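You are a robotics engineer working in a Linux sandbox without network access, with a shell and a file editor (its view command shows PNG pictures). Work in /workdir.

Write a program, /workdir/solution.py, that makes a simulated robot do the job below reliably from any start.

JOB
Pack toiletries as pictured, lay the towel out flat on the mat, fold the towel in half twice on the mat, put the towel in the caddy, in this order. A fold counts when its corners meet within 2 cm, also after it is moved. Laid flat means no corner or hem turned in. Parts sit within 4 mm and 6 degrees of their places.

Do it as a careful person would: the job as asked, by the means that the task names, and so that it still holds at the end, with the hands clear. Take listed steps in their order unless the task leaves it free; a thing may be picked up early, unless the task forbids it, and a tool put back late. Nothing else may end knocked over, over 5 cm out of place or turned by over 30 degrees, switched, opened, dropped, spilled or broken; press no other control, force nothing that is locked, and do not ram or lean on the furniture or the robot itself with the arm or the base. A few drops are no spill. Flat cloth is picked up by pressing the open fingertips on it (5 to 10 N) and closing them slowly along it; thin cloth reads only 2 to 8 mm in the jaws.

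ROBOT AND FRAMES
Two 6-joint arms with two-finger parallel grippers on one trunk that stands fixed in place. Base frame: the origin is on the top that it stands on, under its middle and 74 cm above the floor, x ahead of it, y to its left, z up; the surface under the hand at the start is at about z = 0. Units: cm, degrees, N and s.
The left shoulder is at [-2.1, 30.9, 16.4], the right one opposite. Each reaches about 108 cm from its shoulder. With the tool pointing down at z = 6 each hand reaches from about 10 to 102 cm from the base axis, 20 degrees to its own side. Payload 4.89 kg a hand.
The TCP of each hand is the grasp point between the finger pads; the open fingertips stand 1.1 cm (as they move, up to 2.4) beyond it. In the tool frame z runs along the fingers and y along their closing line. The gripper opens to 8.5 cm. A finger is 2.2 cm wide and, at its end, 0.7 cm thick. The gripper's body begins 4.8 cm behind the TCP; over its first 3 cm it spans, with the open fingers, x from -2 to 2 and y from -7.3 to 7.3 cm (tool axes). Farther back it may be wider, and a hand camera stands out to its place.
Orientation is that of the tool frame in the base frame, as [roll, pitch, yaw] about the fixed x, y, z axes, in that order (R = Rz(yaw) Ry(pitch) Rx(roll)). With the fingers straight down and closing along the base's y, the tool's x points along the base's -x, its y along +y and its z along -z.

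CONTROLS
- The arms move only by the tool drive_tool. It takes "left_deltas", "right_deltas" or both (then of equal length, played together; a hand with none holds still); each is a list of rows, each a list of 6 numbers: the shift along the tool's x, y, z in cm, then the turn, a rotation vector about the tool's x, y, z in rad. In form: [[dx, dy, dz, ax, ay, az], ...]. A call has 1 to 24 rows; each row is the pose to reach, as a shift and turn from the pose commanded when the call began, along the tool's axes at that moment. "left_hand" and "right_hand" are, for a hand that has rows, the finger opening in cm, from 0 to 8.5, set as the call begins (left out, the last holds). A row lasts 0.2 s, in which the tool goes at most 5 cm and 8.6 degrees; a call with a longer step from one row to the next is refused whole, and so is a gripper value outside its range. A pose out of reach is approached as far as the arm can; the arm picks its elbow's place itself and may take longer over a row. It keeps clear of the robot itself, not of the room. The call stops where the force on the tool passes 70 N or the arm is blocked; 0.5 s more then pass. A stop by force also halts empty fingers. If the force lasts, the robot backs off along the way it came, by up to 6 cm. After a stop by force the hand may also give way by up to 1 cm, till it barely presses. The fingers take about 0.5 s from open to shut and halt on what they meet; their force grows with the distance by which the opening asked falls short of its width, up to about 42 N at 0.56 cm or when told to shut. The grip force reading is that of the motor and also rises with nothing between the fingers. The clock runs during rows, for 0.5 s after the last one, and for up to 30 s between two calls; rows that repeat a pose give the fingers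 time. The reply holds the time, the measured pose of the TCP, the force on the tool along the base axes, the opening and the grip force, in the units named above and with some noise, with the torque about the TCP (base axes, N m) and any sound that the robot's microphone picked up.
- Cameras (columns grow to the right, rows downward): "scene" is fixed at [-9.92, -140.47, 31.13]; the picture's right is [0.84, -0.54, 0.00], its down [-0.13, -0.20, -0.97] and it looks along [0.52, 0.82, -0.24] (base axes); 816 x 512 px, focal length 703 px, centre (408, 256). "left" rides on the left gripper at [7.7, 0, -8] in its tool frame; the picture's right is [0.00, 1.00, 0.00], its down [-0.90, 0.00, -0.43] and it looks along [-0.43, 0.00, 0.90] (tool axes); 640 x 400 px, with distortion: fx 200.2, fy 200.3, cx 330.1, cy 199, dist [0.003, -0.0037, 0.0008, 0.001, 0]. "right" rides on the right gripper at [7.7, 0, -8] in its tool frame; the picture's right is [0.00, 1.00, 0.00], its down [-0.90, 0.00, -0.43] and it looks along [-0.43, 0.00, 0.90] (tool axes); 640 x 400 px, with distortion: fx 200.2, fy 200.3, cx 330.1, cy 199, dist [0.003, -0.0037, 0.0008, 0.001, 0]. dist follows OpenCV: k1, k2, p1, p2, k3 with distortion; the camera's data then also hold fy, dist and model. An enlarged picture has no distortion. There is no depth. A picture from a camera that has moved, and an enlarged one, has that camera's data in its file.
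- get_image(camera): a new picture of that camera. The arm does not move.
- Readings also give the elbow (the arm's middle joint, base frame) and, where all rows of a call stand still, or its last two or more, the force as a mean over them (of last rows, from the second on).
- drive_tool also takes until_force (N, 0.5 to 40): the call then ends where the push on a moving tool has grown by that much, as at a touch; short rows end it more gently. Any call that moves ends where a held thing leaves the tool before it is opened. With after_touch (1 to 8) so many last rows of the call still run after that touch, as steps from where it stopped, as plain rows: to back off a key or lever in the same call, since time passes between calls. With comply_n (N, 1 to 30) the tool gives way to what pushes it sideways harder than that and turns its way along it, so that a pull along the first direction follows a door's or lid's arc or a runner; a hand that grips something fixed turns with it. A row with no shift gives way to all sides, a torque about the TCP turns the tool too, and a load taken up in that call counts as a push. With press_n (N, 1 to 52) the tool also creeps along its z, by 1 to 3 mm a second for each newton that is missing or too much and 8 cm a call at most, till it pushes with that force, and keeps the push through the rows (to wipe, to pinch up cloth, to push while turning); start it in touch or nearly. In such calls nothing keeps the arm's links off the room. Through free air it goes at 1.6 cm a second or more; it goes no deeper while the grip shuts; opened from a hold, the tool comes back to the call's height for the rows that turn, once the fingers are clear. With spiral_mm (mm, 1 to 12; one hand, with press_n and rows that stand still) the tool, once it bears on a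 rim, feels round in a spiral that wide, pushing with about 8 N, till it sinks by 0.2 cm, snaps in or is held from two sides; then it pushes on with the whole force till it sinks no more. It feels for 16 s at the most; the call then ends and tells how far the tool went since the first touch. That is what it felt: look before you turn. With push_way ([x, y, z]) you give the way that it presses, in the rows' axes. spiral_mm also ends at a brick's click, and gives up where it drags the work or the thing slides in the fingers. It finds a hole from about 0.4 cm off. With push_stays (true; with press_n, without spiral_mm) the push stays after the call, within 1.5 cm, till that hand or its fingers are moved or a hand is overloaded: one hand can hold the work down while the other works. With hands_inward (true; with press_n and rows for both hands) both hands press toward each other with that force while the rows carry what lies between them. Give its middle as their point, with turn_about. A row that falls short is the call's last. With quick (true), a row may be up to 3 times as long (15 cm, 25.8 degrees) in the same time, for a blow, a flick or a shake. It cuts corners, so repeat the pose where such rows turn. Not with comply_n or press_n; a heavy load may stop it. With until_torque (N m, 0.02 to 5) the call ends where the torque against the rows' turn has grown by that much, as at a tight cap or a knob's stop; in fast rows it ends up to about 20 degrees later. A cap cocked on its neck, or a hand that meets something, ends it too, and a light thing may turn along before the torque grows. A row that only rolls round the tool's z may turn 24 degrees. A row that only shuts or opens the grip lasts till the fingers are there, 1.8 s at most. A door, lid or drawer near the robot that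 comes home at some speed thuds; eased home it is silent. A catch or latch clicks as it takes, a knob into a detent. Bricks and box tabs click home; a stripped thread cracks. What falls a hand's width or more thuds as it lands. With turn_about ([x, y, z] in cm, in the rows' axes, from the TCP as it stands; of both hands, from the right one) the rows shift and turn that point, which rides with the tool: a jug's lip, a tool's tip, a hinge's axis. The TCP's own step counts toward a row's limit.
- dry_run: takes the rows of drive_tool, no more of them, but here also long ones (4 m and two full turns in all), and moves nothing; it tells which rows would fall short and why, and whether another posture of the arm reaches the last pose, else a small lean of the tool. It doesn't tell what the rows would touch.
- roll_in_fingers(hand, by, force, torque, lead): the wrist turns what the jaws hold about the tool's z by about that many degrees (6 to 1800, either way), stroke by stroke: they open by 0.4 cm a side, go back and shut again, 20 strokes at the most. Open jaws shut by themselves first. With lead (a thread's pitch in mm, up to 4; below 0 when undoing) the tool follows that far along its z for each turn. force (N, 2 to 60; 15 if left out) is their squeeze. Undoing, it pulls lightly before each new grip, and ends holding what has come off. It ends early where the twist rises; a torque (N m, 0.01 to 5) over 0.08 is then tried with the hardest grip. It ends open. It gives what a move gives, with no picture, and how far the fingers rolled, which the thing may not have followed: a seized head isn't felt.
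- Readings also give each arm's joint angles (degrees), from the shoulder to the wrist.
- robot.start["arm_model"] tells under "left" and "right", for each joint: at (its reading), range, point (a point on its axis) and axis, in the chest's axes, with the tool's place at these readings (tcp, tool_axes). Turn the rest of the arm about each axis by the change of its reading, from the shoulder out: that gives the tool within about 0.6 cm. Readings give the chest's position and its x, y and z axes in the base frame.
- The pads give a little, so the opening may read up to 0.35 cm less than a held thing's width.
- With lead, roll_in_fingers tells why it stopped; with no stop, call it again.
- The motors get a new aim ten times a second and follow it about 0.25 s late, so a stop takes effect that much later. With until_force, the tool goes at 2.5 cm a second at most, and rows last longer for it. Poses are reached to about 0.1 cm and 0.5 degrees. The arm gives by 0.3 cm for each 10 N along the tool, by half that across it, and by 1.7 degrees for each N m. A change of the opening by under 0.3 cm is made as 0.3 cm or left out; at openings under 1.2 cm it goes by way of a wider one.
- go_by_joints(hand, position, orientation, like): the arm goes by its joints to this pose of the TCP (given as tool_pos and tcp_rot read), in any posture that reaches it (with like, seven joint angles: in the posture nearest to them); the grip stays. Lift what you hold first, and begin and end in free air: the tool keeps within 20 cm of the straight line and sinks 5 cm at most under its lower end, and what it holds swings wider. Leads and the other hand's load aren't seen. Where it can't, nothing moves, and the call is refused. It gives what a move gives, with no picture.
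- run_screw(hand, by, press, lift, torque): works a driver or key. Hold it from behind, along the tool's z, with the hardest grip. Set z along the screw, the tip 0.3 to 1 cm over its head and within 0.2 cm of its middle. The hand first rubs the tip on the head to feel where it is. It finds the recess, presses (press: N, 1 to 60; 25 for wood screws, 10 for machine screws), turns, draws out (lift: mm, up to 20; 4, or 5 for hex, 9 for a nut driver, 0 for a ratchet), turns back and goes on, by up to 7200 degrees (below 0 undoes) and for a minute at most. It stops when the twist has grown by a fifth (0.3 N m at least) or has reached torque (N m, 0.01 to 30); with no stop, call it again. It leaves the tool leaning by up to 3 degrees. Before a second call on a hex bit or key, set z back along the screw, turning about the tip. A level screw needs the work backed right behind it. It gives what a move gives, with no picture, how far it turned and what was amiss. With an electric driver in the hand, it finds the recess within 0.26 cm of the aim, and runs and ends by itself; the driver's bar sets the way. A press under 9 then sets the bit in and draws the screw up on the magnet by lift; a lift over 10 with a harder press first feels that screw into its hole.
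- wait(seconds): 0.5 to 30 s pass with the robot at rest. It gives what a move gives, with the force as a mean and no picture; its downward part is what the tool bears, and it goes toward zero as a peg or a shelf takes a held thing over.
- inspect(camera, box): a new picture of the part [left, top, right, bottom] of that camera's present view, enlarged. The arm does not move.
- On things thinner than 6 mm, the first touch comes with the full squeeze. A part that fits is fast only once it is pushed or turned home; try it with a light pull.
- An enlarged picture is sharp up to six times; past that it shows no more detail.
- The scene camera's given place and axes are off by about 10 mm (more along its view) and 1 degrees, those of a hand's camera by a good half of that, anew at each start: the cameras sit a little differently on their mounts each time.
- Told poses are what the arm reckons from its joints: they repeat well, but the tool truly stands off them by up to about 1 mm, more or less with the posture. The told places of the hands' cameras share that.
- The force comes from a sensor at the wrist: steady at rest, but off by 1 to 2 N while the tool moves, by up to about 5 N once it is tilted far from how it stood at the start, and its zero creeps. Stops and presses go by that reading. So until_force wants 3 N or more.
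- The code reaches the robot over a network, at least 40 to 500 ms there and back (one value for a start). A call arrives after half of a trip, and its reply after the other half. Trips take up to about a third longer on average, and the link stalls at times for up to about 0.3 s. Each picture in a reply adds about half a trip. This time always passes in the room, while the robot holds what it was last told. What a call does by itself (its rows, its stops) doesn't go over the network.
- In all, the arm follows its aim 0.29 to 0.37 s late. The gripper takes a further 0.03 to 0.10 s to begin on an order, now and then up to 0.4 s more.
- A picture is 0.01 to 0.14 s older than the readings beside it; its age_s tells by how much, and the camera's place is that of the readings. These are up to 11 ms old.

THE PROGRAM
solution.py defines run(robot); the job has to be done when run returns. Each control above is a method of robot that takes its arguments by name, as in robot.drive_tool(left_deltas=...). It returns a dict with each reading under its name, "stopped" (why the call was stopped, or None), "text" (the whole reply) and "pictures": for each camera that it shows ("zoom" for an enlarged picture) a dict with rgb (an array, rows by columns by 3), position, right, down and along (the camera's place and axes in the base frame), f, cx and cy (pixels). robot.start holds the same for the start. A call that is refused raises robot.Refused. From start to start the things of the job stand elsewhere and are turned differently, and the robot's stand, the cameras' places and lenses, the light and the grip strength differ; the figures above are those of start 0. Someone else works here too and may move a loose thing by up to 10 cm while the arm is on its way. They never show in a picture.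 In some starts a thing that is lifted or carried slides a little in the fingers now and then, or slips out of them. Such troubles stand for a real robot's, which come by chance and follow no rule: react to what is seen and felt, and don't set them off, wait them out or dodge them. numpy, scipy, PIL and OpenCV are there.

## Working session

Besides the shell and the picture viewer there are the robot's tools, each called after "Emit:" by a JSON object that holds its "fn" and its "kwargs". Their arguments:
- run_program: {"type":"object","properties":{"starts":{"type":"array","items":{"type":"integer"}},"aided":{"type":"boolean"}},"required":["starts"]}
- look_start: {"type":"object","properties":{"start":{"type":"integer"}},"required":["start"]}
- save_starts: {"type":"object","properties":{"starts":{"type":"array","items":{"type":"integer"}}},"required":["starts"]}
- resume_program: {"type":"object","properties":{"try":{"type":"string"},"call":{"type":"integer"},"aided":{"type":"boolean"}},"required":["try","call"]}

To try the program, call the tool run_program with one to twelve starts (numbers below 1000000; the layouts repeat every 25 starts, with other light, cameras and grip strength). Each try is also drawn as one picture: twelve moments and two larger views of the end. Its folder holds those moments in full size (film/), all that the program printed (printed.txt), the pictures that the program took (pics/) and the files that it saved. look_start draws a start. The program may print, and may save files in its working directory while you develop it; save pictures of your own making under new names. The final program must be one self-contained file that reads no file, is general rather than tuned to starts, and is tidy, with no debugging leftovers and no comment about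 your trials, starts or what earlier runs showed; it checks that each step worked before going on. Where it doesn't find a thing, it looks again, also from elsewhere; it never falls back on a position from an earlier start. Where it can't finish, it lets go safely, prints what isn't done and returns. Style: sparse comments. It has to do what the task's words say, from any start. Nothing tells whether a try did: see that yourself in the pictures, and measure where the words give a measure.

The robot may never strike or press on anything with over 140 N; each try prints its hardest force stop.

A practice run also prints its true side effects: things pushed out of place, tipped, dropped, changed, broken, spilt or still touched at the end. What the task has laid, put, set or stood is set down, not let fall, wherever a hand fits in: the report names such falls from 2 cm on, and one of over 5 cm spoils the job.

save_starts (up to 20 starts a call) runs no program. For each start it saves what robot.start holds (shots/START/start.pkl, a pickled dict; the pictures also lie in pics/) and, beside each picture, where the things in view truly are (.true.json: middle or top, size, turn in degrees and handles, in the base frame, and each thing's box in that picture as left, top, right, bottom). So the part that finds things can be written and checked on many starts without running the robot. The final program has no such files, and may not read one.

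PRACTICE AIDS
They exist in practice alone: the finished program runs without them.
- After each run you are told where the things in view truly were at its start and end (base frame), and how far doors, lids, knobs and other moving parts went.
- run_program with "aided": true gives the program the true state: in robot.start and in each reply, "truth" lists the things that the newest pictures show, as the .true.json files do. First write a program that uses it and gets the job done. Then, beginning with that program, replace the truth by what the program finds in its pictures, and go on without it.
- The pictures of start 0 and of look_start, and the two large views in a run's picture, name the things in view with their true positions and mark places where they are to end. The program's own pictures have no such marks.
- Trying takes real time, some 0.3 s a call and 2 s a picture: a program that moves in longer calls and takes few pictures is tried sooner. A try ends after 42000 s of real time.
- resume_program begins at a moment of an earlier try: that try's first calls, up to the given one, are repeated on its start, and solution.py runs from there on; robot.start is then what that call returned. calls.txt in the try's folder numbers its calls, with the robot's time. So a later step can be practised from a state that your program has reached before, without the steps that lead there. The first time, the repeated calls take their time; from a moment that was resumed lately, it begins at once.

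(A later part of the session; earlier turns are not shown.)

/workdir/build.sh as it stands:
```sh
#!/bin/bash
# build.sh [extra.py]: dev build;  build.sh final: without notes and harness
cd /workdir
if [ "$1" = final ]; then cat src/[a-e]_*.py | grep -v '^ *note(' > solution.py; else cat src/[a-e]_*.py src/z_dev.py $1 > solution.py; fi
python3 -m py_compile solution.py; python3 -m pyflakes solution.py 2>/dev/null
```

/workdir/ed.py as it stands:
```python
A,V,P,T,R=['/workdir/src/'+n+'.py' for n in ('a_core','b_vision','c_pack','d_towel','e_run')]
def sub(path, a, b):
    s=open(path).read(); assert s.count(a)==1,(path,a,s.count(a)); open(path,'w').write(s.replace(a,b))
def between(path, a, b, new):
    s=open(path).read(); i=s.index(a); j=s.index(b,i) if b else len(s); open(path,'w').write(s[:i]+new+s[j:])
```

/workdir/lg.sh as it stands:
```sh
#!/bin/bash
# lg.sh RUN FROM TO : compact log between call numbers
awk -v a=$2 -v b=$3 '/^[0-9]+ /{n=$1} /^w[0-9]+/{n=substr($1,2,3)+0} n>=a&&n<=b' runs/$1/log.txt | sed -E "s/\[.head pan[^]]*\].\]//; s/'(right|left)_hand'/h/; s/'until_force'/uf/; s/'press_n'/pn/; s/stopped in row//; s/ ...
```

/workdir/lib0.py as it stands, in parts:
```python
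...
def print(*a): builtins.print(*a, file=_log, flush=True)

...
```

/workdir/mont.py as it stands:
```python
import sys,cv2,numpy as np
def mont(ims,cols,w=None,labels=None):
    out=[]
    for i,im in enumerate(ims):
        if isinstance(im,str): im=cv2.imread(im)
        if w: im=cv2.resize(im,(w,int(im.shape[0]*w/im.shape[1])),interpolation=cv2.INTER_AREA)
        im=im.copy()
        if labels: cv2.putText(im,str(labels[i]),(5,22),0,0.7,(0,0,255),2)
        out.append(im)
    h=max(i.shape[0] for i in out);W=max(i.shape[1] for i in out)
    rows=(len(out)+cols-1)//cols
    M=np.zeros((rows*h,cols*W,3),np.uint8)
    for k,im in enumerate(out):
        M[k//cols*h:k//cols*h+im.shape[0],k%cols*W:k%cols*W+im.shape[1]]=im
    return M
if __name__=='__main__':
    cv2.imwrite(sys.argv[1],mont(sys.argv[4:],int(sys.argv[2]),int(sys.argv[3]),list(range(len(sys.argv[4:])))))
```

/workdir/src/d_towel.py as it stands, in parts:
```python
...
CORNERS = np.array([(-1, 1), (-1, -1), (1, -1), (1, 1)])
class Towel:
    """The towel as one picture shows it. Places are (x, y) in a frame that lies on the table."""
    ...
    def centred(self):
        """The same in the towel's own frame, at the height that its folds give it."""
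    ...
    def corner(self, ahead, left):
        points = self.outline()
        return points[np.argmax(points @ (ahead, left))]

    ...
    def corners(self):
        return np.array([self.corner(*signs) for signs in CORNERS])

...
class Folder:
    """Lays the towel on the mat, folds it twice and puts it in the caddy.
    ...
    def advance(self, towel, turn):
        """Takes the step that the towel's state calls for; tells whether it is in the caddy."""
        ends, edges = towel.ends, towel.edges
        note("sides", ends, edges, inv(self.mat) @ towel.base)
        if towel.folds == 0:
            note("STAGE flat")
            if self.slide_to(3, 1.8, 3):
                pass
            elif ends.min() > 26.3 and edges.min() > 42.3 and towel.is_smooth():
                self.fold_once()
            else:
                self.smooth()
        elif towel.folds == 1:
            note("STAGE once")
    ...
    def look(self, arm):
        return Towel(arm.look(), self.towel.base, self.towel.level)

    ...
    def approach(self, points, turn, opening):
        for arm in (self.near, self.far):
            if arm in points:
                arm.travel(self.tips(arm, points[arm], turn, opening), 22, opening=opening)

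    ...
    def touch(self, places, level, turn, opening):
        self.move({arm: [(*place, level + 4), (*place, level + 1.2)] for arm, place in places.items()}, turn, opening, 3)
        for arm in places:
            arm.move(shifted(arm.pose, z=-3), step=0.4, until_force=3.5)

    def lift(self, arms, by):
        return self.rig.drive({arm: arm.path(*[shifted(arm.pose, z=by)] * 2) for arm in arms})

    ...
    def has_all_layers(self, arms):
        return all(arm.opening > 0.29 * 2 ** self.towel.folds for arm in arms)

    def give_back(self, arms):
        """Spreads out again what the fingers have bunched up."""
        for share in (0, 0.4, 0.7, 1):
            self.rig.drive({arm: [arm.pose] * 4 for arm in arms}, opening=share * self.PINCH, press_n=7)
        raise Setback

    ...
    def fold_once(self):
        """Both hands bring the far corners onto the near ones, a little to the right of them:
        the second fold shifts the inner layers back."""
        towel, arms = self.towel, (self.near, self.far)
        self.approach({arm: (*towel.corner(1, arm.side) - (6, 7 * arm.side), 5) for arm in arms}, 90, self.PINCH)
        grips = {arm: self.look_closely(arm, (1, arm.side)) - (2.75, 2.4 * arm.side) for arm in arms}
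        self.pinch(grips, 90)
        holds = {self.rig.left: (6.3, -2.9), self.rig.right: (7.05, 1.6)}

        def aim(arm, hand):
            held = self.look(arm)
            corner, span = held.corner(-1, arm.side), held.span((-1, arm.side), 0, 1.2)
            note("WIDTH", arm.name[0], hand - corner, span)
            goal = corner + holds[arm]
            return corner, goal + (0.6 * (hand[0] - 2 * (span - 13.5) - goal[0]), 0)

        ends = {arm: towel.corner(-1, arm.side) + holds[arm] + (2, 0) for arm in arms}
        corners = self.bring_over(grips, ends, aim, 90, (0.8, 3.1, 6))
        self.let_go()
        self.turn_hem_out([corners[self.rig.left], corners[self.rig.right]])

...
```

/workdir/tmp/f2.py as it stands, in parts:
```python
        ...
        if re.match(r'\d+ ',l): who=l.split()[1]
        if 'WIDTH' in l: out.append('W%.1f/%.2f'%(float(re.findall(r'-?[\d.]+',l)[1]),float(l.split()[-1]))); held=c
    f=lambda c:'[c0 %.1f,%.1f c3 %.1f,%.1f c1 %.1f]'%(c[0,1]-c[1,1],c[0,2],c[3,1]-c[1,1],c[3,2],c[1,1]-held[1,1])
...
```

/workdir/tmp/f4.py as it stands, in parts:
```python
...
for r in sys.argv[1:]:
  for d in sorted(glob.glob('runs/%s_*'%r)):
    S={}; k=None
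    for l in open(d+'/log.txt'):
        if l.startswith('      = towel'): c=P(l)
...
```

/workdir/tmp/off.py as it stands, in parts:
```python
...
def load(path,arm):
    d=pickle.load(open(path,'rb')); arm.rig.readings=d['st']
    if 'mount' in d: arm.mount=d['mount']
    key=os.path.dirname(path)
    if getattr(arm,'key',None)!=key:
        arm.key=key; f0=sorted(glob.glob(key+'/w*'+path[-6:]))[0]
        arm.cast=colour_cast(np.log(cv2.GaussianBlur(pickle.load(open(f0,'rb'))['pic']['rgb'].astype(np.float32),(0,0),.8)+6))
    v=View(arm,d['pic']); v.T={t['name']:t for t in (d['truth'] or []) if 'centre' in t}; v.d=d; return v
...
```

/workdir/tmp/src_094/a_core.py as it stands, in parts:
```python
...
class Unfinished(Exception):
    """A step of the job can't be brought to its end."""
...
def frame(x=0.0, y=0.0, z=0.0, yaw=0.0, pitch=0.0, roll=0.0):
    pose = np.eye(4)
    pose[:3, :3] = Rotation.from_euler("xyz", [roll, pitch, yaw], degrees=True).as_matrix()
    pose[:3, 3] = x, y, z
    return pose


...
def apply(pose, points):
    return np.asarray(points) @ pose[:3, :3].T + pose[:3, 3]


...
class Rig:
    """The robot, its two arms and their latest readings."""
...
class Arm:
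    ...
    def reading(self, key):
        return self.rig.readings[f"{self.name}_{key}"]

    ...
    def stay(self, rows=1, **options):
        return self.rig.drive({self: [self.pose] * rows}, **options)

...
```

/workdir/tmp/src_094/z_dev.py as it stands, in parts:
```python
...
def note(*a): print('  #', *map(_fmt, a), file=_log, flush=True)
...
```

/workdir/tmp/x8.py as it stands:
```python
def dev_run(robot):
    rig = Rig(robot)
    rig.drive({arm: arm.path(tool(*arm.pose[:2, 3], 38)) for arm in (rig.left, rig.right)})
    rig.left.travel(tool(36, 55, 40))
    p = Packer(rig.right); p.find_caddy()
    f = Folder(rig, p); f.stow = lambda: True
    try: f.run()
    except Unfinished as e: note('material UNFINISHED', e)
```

```bash
cd /workdir && ./lg.sh 095_start33 36 60 170; cat crop.py; ls runs/095_start33/*.pkl runs/095_start44/*.pkl runs/095_start42/*.pkl | grep overview | tr '\n' ' '
```

```text
36 <genexpr> r t=85.1 p=[49.14,-17.4,6.83] r=[179.9,0.2,-90.1] F=[-0.1,0.2,-0.2] o=4.79 g=0.1 {h: 4.8} 
37 <genexpr> l t=89.6 p=[48.66,12.2,6.86] r=[-179.9,-0.2,90.2] F=[0.6,-1.2,1.0] o=4.84 g=0.1 {h: 4.8} 
w038_look_closely_r
 # closely [ 13.76 -22.53] [0.05 0.11]
w039_look_closely_l
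 # closely [13.31 20.87] [0.1 0.02]
40 touch l t=91.7 p=[51.95,16.72,3.74] r=[179.7,-0.1,90.2] F=[0.2,-0.8,0.6] o=4.84 g=0.1 {h: 4.8,'left_hand': 4.8} 
40 touch r t=91.7 p=[52.57,-21.83,3.71] r=[-180.0,0.2,-89.6] F=[-0.7,-0.4,-1.0] o=4.79 g=0.0 {h: 4.8,'left_hand': 4.8} 
41 touch r t=93.3 p=[52.56,-21.83,2.71] r=[-180.0,0.2,-89.6] F=[-1.0,-0.4,1.1] o=4.84 g=0.3 {uf: 3.5} STOP row 5 (right hand): touch 
42 touch l t=94.9 p=[51.92,16.71,2.75] r=[179.7,-0.1,90.2] F=[-0.2,-0.4,2.8] o=4.84 g=0.3 {uf: 3.5} STOP row 5 (left hand): touch 
 = towel [[28.1,21.0,0.5],[27.8,-22.9,0.4],[55.3,-24.4,0.4],[54.4,19.2,0.4]] 0.9 1.0
43 pinch l t=97.9 p=[51.95,16.67,2.96] r=[179.5,-0.2,90.2] F=[-1.7,-0.5,7.9] o=0.39 g=40.8 {pn: 7,h: 0.0,'left_hand': 0.0} 
43 pinch r t=97.9 p=[52.58,-21.82,2.94] r=[-179.9,0.3,-89.6] F=[-2.2,-0.6,7.0] o=0.59 g=22.2 {pn: 7,h: 0.0,'left_hand': 0.0} 
 = towel [[29.6,20.6,0.5],[30.0,-23.5,0.4],[54.1,-24.1,0.3],[53.5,19.1,0.4]] 2.2 0.95
44 lift l t=99.7 p=[51.88,16.69,3.34] r=[179.6,-0.2,90.2] F=[0.6,-1.1,0.7] o=0.39 g=40.8 
44 lift r t=99.7 p=[52.59,-21.83,3.33] r=[-179.8,0.3,-89.7] F=[-0.6,0.2,0.2] o=0.45 g=40.7 
 = towel [[29.6,20.6,0.5],[30.1,-23.5,0.4],[54.0,-24.1,0.3],[53.5,19.1,0.4]] 2.6 0.95
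45 bring_over l t=104.7 p=[36.45,18.01,5.53] r=[90.1] F=[0.6,-2.9,1.2] o=0.39 g=40.5 
45 bring_over r t=104.7 p=[36.83,-21.28,5.48] r=[-89.7] F=[-1.1,0.9,0.1] o=0.45 g=41.1 
 = towel [[29.2,20.6,0.5],[30.2,-23.4,0.4],[37.5,-23.5,1.5],[37.7,20.3,1.8]] 4.8 0.5
w046_aim_r
 # WIDTH r [6.72 1.98] 13.20
w047_aim_l
 # WIDTH l [ 7.34 -2.5 ] 13.67
48 bring_over l t=108.8 p=[35.89,17.7,5.47] r=[-179.9,0.2,90.1] F=[0.0,-2.9,0.6] o=0.39 g=40.6 
48 bring_over r t=108.8 p=[37.36,-21.59,5.5] r=[179.8,-0.2,-89.8] F=[-0.6,1.2,-1.3] o=0.45 g=40.9 
 = towel [[29.2,20.6,0.5],[30.2,-23.3,0.4],[38.0,-23.8,1.5],[37.1,20.0,1.7]] 4.8 0.51
w049_aim_r
 # WIDTH r [7.23 1.56] 13.54
w050_aim_l
 # WIDTH l [ 6.64 -3. ] 13.44
51 bring_over l t=110.5 p=[35.79,17.69,5.51] r=[179.8,-0.2,90.6] F=[0.3,-2.6,0.8] o=0.39 g=40.7 
51 bring_over r t=110.5 p=[37.22,-21.63,5.5] r=[-180.0,0.3,-89.8] F=[-0.6,2.0,-0.6] o=0.45 g=40.1 
52 let_go l t=111.8 p=[35.68,17.73,5.51] r=[179.6,-0.2,90.6] F=[-0.1,-0.8,0.2] o=4.79 g=0.0 {h: 4.8,'left_hand': 4.8} 
52 let_go r t=111.8 p=[37.2,-21.64,5.49] r=[-179.6,0.2,-89.8] F=[-0.4,-0.7,-0.5] o=4.84 g=0.0 {h: 4.8,'left_hand': 4.8} 
 = towel [[29.1,20.7,0.5],[30.3,-23.2,0.4],[39.0,-22.9,1.7],[37.3,19.7,2.0]] 3.9 0.5
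53 lift l t=113.2 p=[35.72,17.73,9.48] r=[179.6,-0.2,90.6] F=[0.3,-1.1,0.0] o=4.79 g=0.0 
53 lift r t=113.2 p=[37.21,-21.62,9.48] r=[-179.6,0.2,-89.8] F=[-1.1,-0.5,-0.6] o=4.84 g=0.0 
54 rake l t=116.5 p=[40.54,12.93,8.22] r=[179.9,-0.4,-180.0] F=[-0.2,-0.4,0.3] o=8.01 g=0.1 {h: 8.0,'right_hand': 8.0} 
54 rake r t=116.5 p=[41.45,-16.72,8.22] r=[-179.7,-0.3,-179.8] F=[-0.4,-0.8,-0.5] o=8.04 g=0.0 {h: 8.0,'right_hand': 8.0} 
55 rake l t=122.0 p=[29.73,12.97,6.45] r=[-179.5] F=[0.5,-0.4,0.1] o=8.01 g=0.0 {h: 8.0,'right_hand': 8.0} 
55 rake r t=122.0 p=[30.57,-16.7,6.5] r=[-179.7] F=[0.2,-0.4,-1.0] o=8.04 g=0.1 {h: 8.0,'right_hand': 8.0} 
 = towel [[27.3,20.0,0.4],[30.3,-23.2,0.5],[30.2,-23.3,1.4],[27.4,19.3,1.0]] 1.9 0.52
56 rake l t=123.2 p=[29.71,12.98,7.22] r=[-179.5] F=[-0.1,-1.1,0.5] o=8.01 g=0.0 
56 rake r t=123.2 p=[30.57,-16.72,7.21] r=[-179.7] F=[-0.1,-0.4,-0.2] o=8.04 g=0.0 
57 <genexpr> l t=127.3 p=[36.12,47.13,31.96] r=[179.9] F=[0.1,-1.4,-0.3] o=8.01 g=0.0 
58 <genexpr> r t=130.5 p=[41.55,1.18,28.07] r=[-179.7] F=[-0.1,-0.7,-0.7] o=8.51 g=0.1 {h: 8.5} 
w059_overview_r
 # sides [13.46 13.67] [43.44 43.8 ] [-2.96 1.03 0. 3.76]
 # STAGE once
 # jog 0.00
60 <genexpr> r t=134.0 p=[34.98,15.64,7.96] r=[180.0,0.2,-177.0] F=[-0.8,-0.3,-0.4] o=4.84 g=0.1 {h: 4.8} 
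# crop.py cols name... : top-down rectified crops of saved views (RUN_startN/wNNN) around the mat -> tmp/m.jpg
import sys
exec(open('/workdir/tmp/off.py').read())
rig=Rig(Fake); ims=[]; names=[]
for a in sys.argv[2:]:
    r,s,n=a.split(':')
    for f in sorted(glob.glob(f'/workdir/runs/{r}_start{s}/w{n}*.pkl')+glob.glob(f'/workdir/runs/{r}_start{s}_*/w{n}*.pkl')):
        v=load(f,rig.left if f.endswith('l.pkl') else rig.right); c=np.array(v.T['towel']['centre'])
        g=np.stack(np.meshgrid(np.arange(17,-17,-.1),np.arange(27,-27,-.1),[0],indexing='ij'),-1)[:,:,0]+c
        im=np.dstack([v.sample(v.rgb[...,k],g) for k in (2,1,0)]).astype(np.uint8).copy()
        ims.append(im); names.append(f.split('start')[1][:-4])
cv2.imwrite('/workdir/tmp/m.jpg',mont(ims,int(sys.argv[1]),min(540,1600//int(sys.argv[1])),names)); print(len(ims))
runs/095_start33/w023_overview_r.pkl runs/095_start33/w025_overview_r.pkl runs/095_start33/w035_overview_r.pkl runs/095_start33/w059_overview_r.pkl runs/095_start33/w076_overview_r.pkl runs/095_start42/w023_overview_r.pkl runs/095_start42/w025_overview_r.pkl runs/095_start42/w036_overview_r.pkl runs/095_start42/w063_overview_r.pkl runs/095_start42/w082_overview_r.pkl runs/095_start44/w023_overview_l.pkl runs/095_start44/w025_overview_l.pkl runs/095_start44/w027_overview_l.pkl runs/095_start44/w037_overview_l.pkl runs/095_start44/w061_overview_l.pkl runs/095_start44/w080_overview_l.pkl 
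```

```bash
cd /workdir && python3 crop.py 3 095:33:059 095:44:061 095:42:063 095:33:076 095:44:080 095:42:082 095:41:059 095:30:059 095:46:060 095:41:078 095:30:076 095:46:079
```

```text
12
```

View /workdir/tmp/m.jpg

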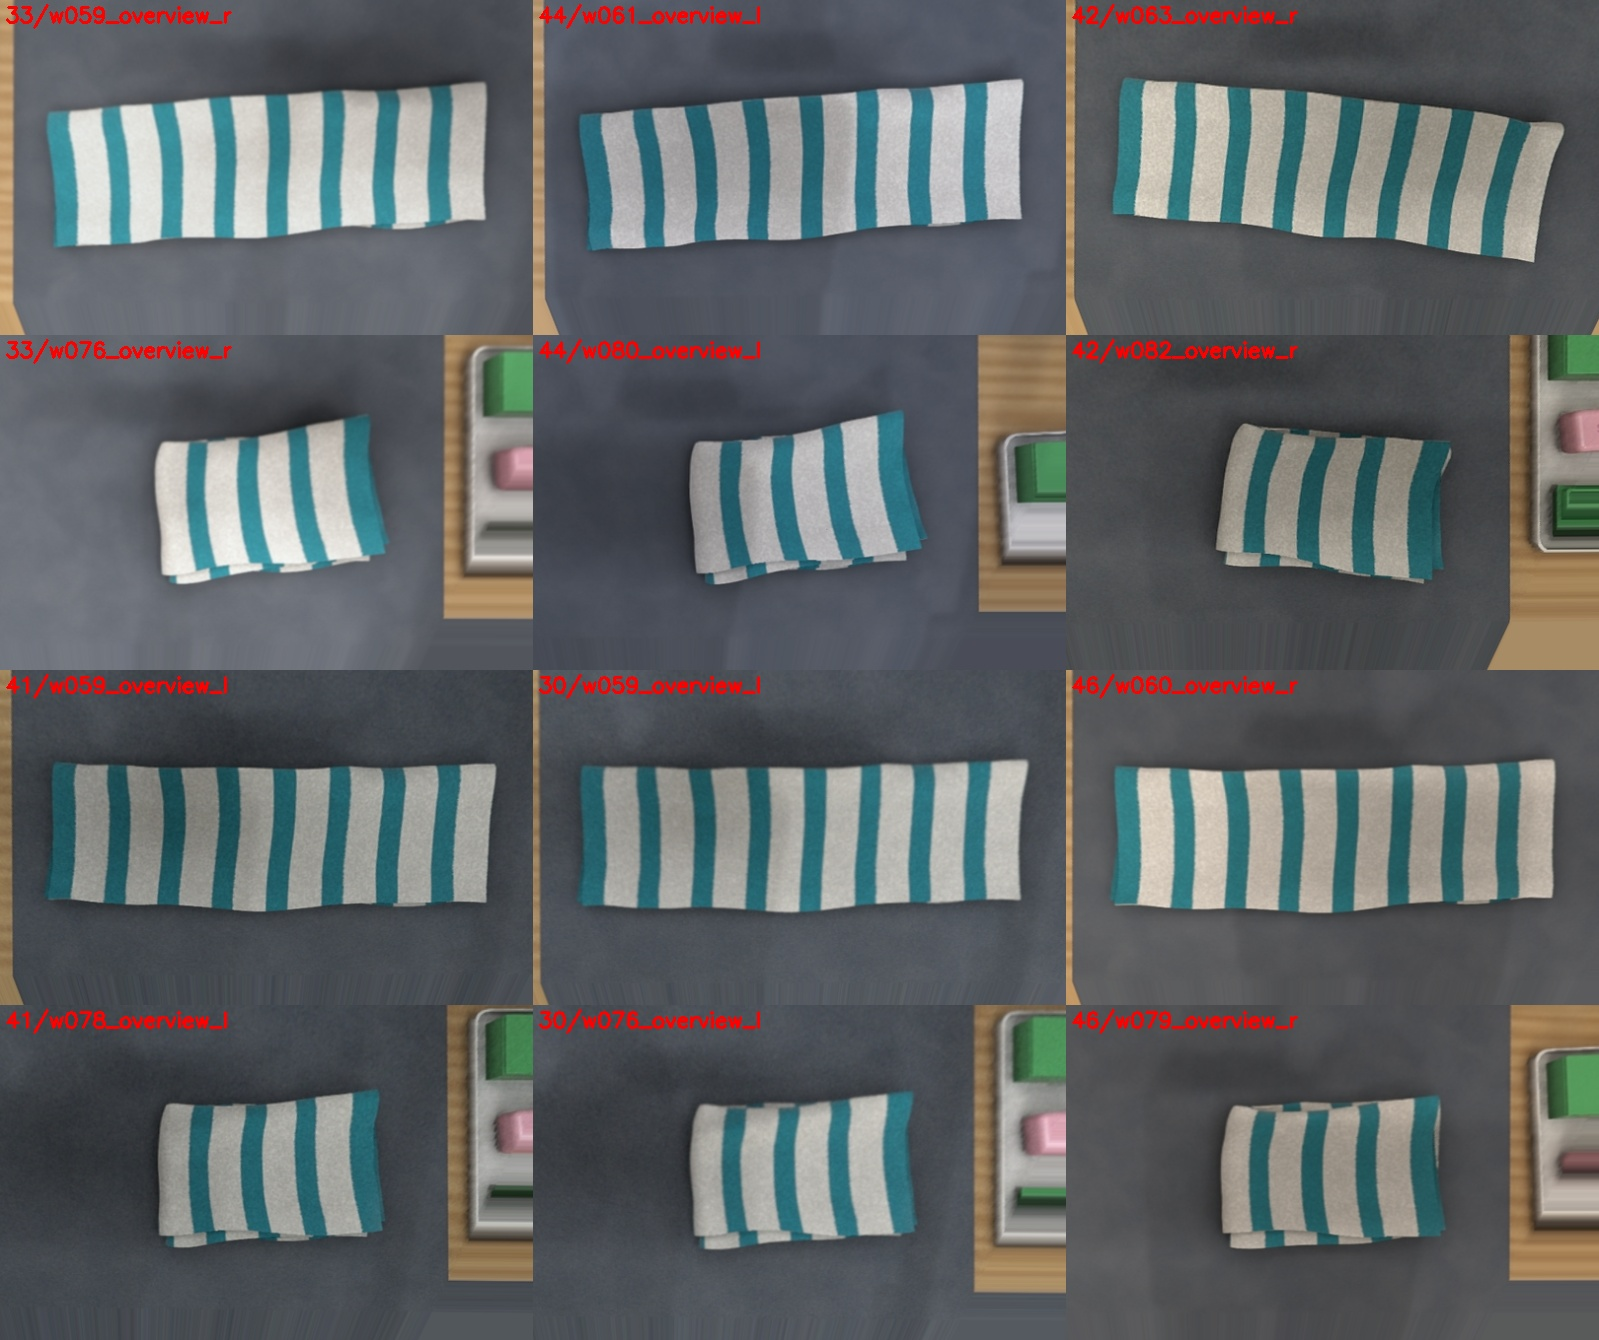

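```bash
cd /workdir; ./lg.sh 095_start38 62 76 150 | cut -c1-150 | grep -v -E "touch|genexpr"
```

```text
w062_look_closely_r
 # closely [-6.81 22.57] [-0.14 0.11]
65 pinch r t=153.2 p=[36.49,-14.06,3.27] r=[179.8,0.5,179.5] F=[1.2,-0.2,6.5] o=0.62 g=13.6 {pn: 7,h: 0.0} 
 = towel [[30.6,-9.3,0.5],[29.1,-51.3,0.4],[29.3,-51.9,1.2],[30.7,-10.1,2.3]] 3.7 0.48
66 lift r t=154.3 p=[36.49,-14.08,3.62] r=[179.8,0.4,179.5] F=[0.0,0.0,0.4] o=0.59 g=12.1 
 = towel [[30.7,-9.3,0.6],[29.2,-51.1,0.5],[29.3,-51.8,1.2],[30.6,-10.1,2.4]] 4.0 0.49
67 bring_over r t=159.2 p=[36.86,-42.79,7.55] r=[179.9] F=[-0.1,0.5,-0.4] o=0.47 g=28.5 
 = towel [[28.8,-39.5,4.2],[29.2,-51.1,0.4],[29.4,-51.8,1.2],[30.7,-39.2,6.5]] 7.6 0.27
68 bring_over r t=164.3 p=[36.4,-14.1,3.73] r=[179.8] F=[0.1,0.6,0.7] o=0.47 g=28.2 
 = towel [[28.7,-10.5,1.5],[29.2,-51.1,0.5],[29.3,-51.7,1.2],[30.6,-10.4,3.3]] 4.7 0.49
69 give_back r t=165.9 p=[36.43,-14.08,3.32] r=[179.8,-0.2,179.8] F=[-0.2,0.1,5.3] o=0.47 g=28.7 {pn: 7,h: 0.0} 
 = towel [[28.6,-10.7,1.6],[29.2,-51.1,0.5],[29.3,-51.7,1.2],[30.8,-10.5,3.3]] 4.6 0.49
70 give_back r t=167.6 p=[36.43,-14.07,3.27] r=[179.8,-0.2,179.8] F=[-0.5,0.0,6.2] o=1.83 g=0.0 {pn: 7,h: 1.9} 
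 = towel [[28.6,-9.2,1.4],[29.2,-51.1,0.4],[29.3,-51.8,1.2],[30.8,-9.6,2.7]] 3.5 0.51
71 give_back r t=169.3 p=[36.45,-14.02,3.13] r=[179.8] F=[-1.4,-0.3,7.9] o=3.35 g=0.3 {pn: 7,h: 3.4} 
 = towel [[28.6,-8.2,0.4],[29.2,-51.1,0.4],[29.3,-51.8,1.2],[30.3,-9.1,1.4]] 2.6 0.52
72 give_back r t=171.0 p=[36.46,-14.11,2.95] r=[179.9] F=[-1.2,0.3,6.1] o=4.84 g=0.1 {pn: 7,h: 4.8} 
 = towel [[28.7,-8.0,0.4],[29.2,-51.1,0.4],[29.3,-51.8,1.2],[30.3,-9.4,1.2]] 2.9 0.52
 # SETBACK give_back:raise Setback
73 let_go l t=172.3 p=[35.83,45.0,31.99] r=[-179.8] F=[-0.3,-0.7,-0.5] o=4.84 g=0.0 {h: 4.8,'left_hand': 4.8} 
73 let_go r t=172.3 p=[36.46,-14.11,2.95] r=[179.9] F=[-1.1,0.4,5.9] o=4.84 g=0.1 {h: 4.8,'left_hand': 4.8} 
74 lift l t=173.6 p=[35.86,45.0,36.01] r=[-179.8] F=[-0.4,-0.2,-0.6] o=4.84 g=0.1 
74 lift r t=173.6 p=[36.4,-14.12,6.75] r=[179.8] F=[0.3,0.0,-0.7] o=4.8 g=0.1 
 = towel [[28.4,-7.8,0.4],[29.2,-51.1,0.4],[29.3,-51.8,1.2],[30.0,-9.0,1.3]] 2.3 0.52
```

```bash
cd /workdir && cat tmp/off.py; cat > tmp/f5.py <<'EOF'
import sys,glob,re,ast,os
exec(open('/workdir/tmp/off.py').read())
P=lambda l:np.array(ast.literal_eval(l[l.index('[['):l.index(']]')+2]))
rig=Rig(Fake); R=[]
for r in sys.argv[1:]:
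  for d in sorted(glob.glob('runs/%s_*'%r)):
    W={}; o=None
    for l in open(d+'/log.txt'):
        if l.startswith('      = towel'): c=P(l)
        if '_overview_' in l: w=l.strip()
        if '# mat' in l: mat=frame(*map(float,re.findall(r'-?[\d.]+',l)))
        if 'STAGE flat' in l: f,wf=c,w
        if 'WIDTH' in l: W[l.split()[2]]=list(map(float,re.findall(r'-?[\d.]+',l)))
        if 'STAGE once' in l: o=c; break
    if o is None: continue
    t=Towel(load(f'{d}/{wf}.pkl',rig.left if wf[-1]=='l' else rig.right),mat).centred(); C=t.corners
    t1=Towel(load(f'{d}/{w}.pkl',rig.left if w[-1]=='l' else rig.right),mat).centred()
    e=apply(inv(t1.base),o)
    row=[int(r),int(d.split('start')[1]),C[3,1]-C[0,1],C[2,1]-C[1,1],*t.ends,*t.edges,*W['l'],*W['r'],*(e[3]-e[0])[:2],*(e[2]-e[1])[:2]]
    R.append(row)
R=np.array(R); np.save('tmp/f5.npy',R)
np.set_printoptions(precision=2,suppress=True,linewidth=200)
for row in R[np.argsort(R[:,2])]: print('%d %3d'%tuple(row[:2]),'s',row[2:4].round(1),row[4:8].round(1),'L-hand %.2f R-hand %.2f'%(row[15]-row[9],row[17]-row[12]),row[14:].round(1))
for name,y in (('L',R[:,15]-R[:,9]),('R',R[:,17]-R[:,12]),('Lx',R[:,14]),('Rx',R[:,16])):
    for cols in ([],[2],[3],[2,3],[4],[2,4]):
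        X=np.c_[np.ones(len(R)),R[:,cols]]; b=np.linalg.lstsq(X,y,rcond=None)[0]; print(name,cols,b,'sd %.2f'%(y-X@b).std(),end='; ')
    print()
EOF
python3 tmp/f5.py 077 094 095
```

```text
import pickle,glob,time,sys,os
sys.path.insert(0,'/workdir')
for f in sorted(glob.glob('/workdir/src/[a-e]_*.py')): exec(compile(open(f).read(),f,'exec'))
from mont import mont
np.set_printoptions(precision=2,suppress=True,linewidth=200)
NAMES={CADDY:'caddy',DISH:'soap dish',SOAP:'pink soap',LID:'soap dish lid',BOTTLE:'travel shampoo',CAP:'shampoo cap'}
class Fake: start={}
def load(path,arm):
    d=pickle.load(open(path,'rb')); arm.rig.readings=d['st']
    if 'mount' in d: arm.mount=d['mount']
    key=os.path.dirname(path)
    if getattr(arm,'key',None)!=key:
        arm.key=key; f0=sorted(glob.glob(key+'/w*'+path[-6:]))[0]
        arm.cast=colour_cast(np.log(cv2.GaussianBlur(pickle.load(open(f0,'rb'))['pic']['rgb'].astype(np.float32),(0,0),.8)+6))
    v=View(arm,d['pic']); v.T={t['name']:t for t in (d['truth'] or []) if 'centre' in t}; v.d=d; return v
def tpose(T,th):
    t=T[NAMES[th]]; return frame(*t['centre'][:2],t['foot_top_z'][0],t['yaw']+(90 if th is CADDY else 0))
def err(a,b): return np.r_[spot(a)-spot(b),wrap(heading(a)-heading(b),180)]
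def draw(v,*masks):
    im=v.rgb[...,::-1].astype(np.uint8).copy()
    for m,c in zip(masks,[(0,0,255),(255,255,255),(0,255,255),(255,0,255)]*5):
        cv2.drawContours(im,cv2.findContours(m.astype(np.uint8),cv2.RETR_LIST,cv2.CHAIN_APPROX_NONE)[0],-1,c,1)
    return im
def note(*a): pass
77  33 s [-2.  -1.7] [26.5 27.5 43.9 43.6] L-hand 1.88 R-hand -1.94 [-0.1 -1.4 -0.  -0.6]
95  33 s [-1.9 -1.6] [26.5 27.5 43.8 43.5] L-hand 2.30 R-hand -1.65 [ 0.1 -0.7 -0.1 -0.1]
94  42 s [-1.8 -1.1] [27.  27.5 43.8 43.1] L-hand 2.19 R-hand -1.66 [ 0.1 -1.1 -0.  -0.3]
95  42 s [-1.7 -1.3] [27.  27.6 43.7 43.2] L-hand 2.46 R-hand -1.17 [ 0.2 -0.5 -1.8  0.4]
94  40 s [-1.7 -1.3] [26.8 27.3 44.  43.6] L-hand 1.87 R-hand -2.07 [-0.3 -1.4 -0.  -0.9]
77  47 s [-1.6 -1.6] [26.5 27.8 44.2 44.1] L-hand 1.97 R-hand -2.04 [-0.1 -1.3 -0.1 -0.7]
77  30 s [-1.5 -1.3] [26.9 27.8 44.2 44. ] L-hand 1.79 R-hand -1.89 [-0.5 -1.3 -0.7 -0.6]
94  44 s [-1.5 -1.6] [26.7 27.7 43.8 43.9] L-hand 2.00 R-hand -2.21 [-0.1 -1.3 -0.2 -0.8]
95  30 s [-1.5 -1.5] [26.9 27.8 44.2 44.2] L-hand 2.09 R-hand -1.94 [-0.3 -0.8 -0.6 -0.3]
95  32 s [-1.5 -1.3] [27.2 27.7 44.1 43.9] L-hand 1.64 R-hand -2.25 [-0.3 -1.3 -0.2 -0.7]
77  44 s [-1.4 -1.6] [26.8 27.7 43.7 43.8] L-hand 1.96 R-hand -1.83 [-0.3 -1.3 -0.1 -0.5]
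77  32 s [-1.4 -1.2] [27.1 27.9 44.2 43.9] L-hand 1.77 R-hand -2.11 [-0.5 -1.5 -0.  -0.9]
95  44 s [-1.4 -1.7] [26.8 27.7 43.6 43.9] L-hand 1.96 R-hand -1.83 [ 0.1 -0.9 -0.3 -0.2]
77  31 s [-1.3 -1.2] [27.2 27.7 44.1 44. ] L-hand 1.72 R-hand -2.03 [-0.6 -1.3 -0.5 -0.7]
94  45 s [-1.3 -1.1] [27.3 27.4 44.1 43.9] L-hand 1.73 R-hand -2.25 [-0.4 -1.4 -0.3 -0.8]
94  41 s [-1.2 -0.1] [26.9 27.5 44.4 43.2] L-hand 1.39 R-hand -2.01 [-0.5 -1.9  0.4 -0.7]
95  45 s [-1.2 -1.1] [27.2 27.3 44.  43.9] L-hand 1.92 R-hand -2.34 [-0.3 -1.1 -0.2 -0.6]
95  46 s [-1.2 -1.2] [27.2 27.6 43.9 44. ] L-hand 1.86 R-hand -2.01 [-0.4 -1.1 -0.2 -0.5]
94  46 s [-1.2 -1.3] [27.1 27.7 44.  44.2] L-hand 1.92 R-hand -2.10 [-0.3 -1.2 -0.5 -0.6]
77  35 s [-1.1 -1.4] [27.5 26.7 43.5 43.8] L-hand 2.06 R-hand -2.01 [-0.7 -1.3 -0.3 -0.7]
95  41 s [-1.1 -0.2] [27.  27.6 44.2 43.4] L-hand 1.74 R-hand -1.78 [-0.2 -1.1 -0.4 -0.2]
94  43 s [-1.  -0.4] [27.  27.5 44.2 43.6] L-hand 1.27 R-hand -1.95 [-0.3 -1.8  0.4 -0.8]
77  49 s [-1.  -0.5] [26.4 27.4 43.9 43.4] L-hand 2.02 R-hand -2.15 [-0.  -1.2  0.1 -0.8]
94  52 s [-0.9 -0.1] [26.8 27.3 44.  43.1] L-hand 1.45 R-hand -1.95 [-0.3 -1.6  0.2 -0.7]
94  48 s [-0.9 -0.7] [27.1 27.5 43.7 43.5] L-hand 1.64 R-hand -2.30 [-0.7 -1.7  0.2 -1. ]
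94  39 s [-0.9 -1.4] [27.2 27.2 43.5 44. ] L-hand 2.14 R-hand -2.10 [-0.5 -1.3 -0.2 -0.5]
95  54 s [-0.8  0.2] [27.1 27.6 44.2 43.2] L-hand 1.76 R-hand -2.01 [-0.2 -1.1 -0.7 -0.4]
95  48 s [-0.7 -0.6] [26.9 27.4 43.7 43.6] L-hand 1.75 R-hand -2.18 [-0.1 -1.4  0.  -0.5]
77  37 s [-0.6 -0.2] [27.2 27.3 44.1 43.7] L-hand 1.93 R-hand -2.04 [-0.5 -1.3  0.1 -0.7]
95  37 s [-0.6 -0.2] [27.  27.4 44.2 43.8] L-hand 1.52 R-hand -2.17 [-0.5 -1.5  0.1 -0.8]
94  54 s [-0.6  0.3] [27.1 27.7 44.2 43.3] L-hand 1.62 R-hand -2.45 [-0.7 -1.6  0.3 -1.1]
77  54 s [-0.6  0.3] [27.  27.5 44.3 43.4] L-hand 1.41 R-hand -2.71 [-1.1 -1.9  0.2 -1.4]
95  38 s [-0.4 -0. ] [26.5 26.8 43.5 43.1] L-hand 1.47 R-hand -2.35 [-0.1 -1.4  0.2 -0.8]
94  38 s [-0.3  0.1] [26.5 26.8 43.5 43.1] L-hand 1.07 R-hand -2.47 [-0.7 -2.2  0.5 -1.2]
77  34 s [-0.1 -1.1] [27.5 27.4 42.9 43.9] L-hand 1.81 R-hand -2.12 [-0.6 -1.4 -0.2 -0.8]
77  36 s [0.5 1. ] [26.7 26.7 43.2 42.8] L-hand 1.60 R-hand -2.17 [-0.5 -1.6  0.2 -0.9]
L [] [1.8] sd 0.28; L [2] [ 1.47 -0.3 ] sd 0.24; L [3] [ 1.57 -0.28] sd 0.21; L [2, 3] [ 1.55 -0.04 -0.26] sd 0.21; L [4] [-0.9  0.1] sd 0.28; L [2, 4] [-3.23 -0.31  0.17] sd 0.23; 
R [] [-2.06] sd 0.26; R [2] [-2.35 -0.27] sd 0.22; R [3] [-2.19 -0.16] sd 0.24; R [2, 3] [-2.35 -0.26 -0.01] sd 0.22; R [4] [-1.13 -0.03] sd 0.26; R [2, 4] [-3.17 -0.27  0.03] sd 0.22; 
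Lx [] [-0.34] sd 0.28; Lx [2] [-0.62 -0.26] sd 0.24; Lx [3] [-0.47 -0.16] sd 0.25; Lx [2, 3] [-0.62 -0.25 -0.01] sd 0.24; Lx [4] [11.56 -0.44] sd 0.25; Lx [2, 4] [ 9.81 -0.23 -0.39] sd 0.22; 
Rx [] [-0.13] sd 0.40; Rx [2] [0.2 0.3] sd 0.37; Rx [3] [0.09 0.27] sd 0.36; Rx [2, 3] [0.14 0.08 0.22] sd 0.36; Rx [4] [11.22 -0.42] sd 0.39; Rx [2, 4] [13.75  0.34 -0.5 ] sd 0.34; 
```

```bash
cd /workdir && cat > tmp/e.py <<'EOF'
from ed import *
sub(T,'''        holds = {self.rig.left: (6.3, -2.9), self.rig.right: (7.05, 1.6)}''','''        slant = CORNERS[:, 0] @ towel.corners[:, 1] / 2
        holds = {self.rig.left: (6.35, 0.28 * slant - 2.95), self.rig.right: (7.05, 0.28 * slant + 1.65)}''')
sub(T,'arm.opening > 0.29 * 2 ** self.towel.folds','arm.opening > (0.29, 0.63)[self.towel.folds]')
EOF
PYTHONPATH=. python3 tmp/e.py
cat > tmp/x9.py <<'EOF'
def TW(): return np.array(SPY.all['towel']['own_corners'])
VAR = [(-3.6, 4.2), (-3.6, 5.0), (-5.3, 7.4), (-4.1, 5.0), (-4.0, 6.0), (-5.4, 6.0), (-4.7, 6.4)]
def survey(self):
    arm = self.near; k0 = int(self.packer.caddy[0, 3] * 100) % len(VAR)
    for c, o in VAR[k0:] + VAR[:k0]:
        towel = self.towel; self.PINCH = o
        self.approach({arm: (*towel.corner(-1, 1) + (7, c), 6)}, 0, o)
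        grip = self.look(arm).corner(-1, 1) + (6.9, c)
        E = lambda: apply(inv(towel.base), TW()); e0 = E()
        self.touch({arm: grip}, 1, 0, o); t = self.rig.readings['time_s']
        arm.stay(2, opening=0, press_n=7); t = self.rig.readings['time_s'] - t; e1 = E() - e0
        self.lift([arm], 0.6); o1 = arm.opening
        self.lift([arm], 3); o2 = arm.opening; g = arm.reading('grip_force')
        self.lift([arm], -3)
        try: self.give_back([arm])
        except Setback: pass
        self.lift([arm], 4)
        note('SURVEY', c, o, 'off', (e0[3] - e0[0])[:2].round(1), 'dt%.1f' % t, o1, o2, 'g%.0f' % g, e1[0].round(1), e1[3].round(1))
    raise Unfinished('done')
Folder.fold_twice = survey
EOF
./build.sh "tmp/x8.py tmp/x9.py"
```

```text
(no output)
```

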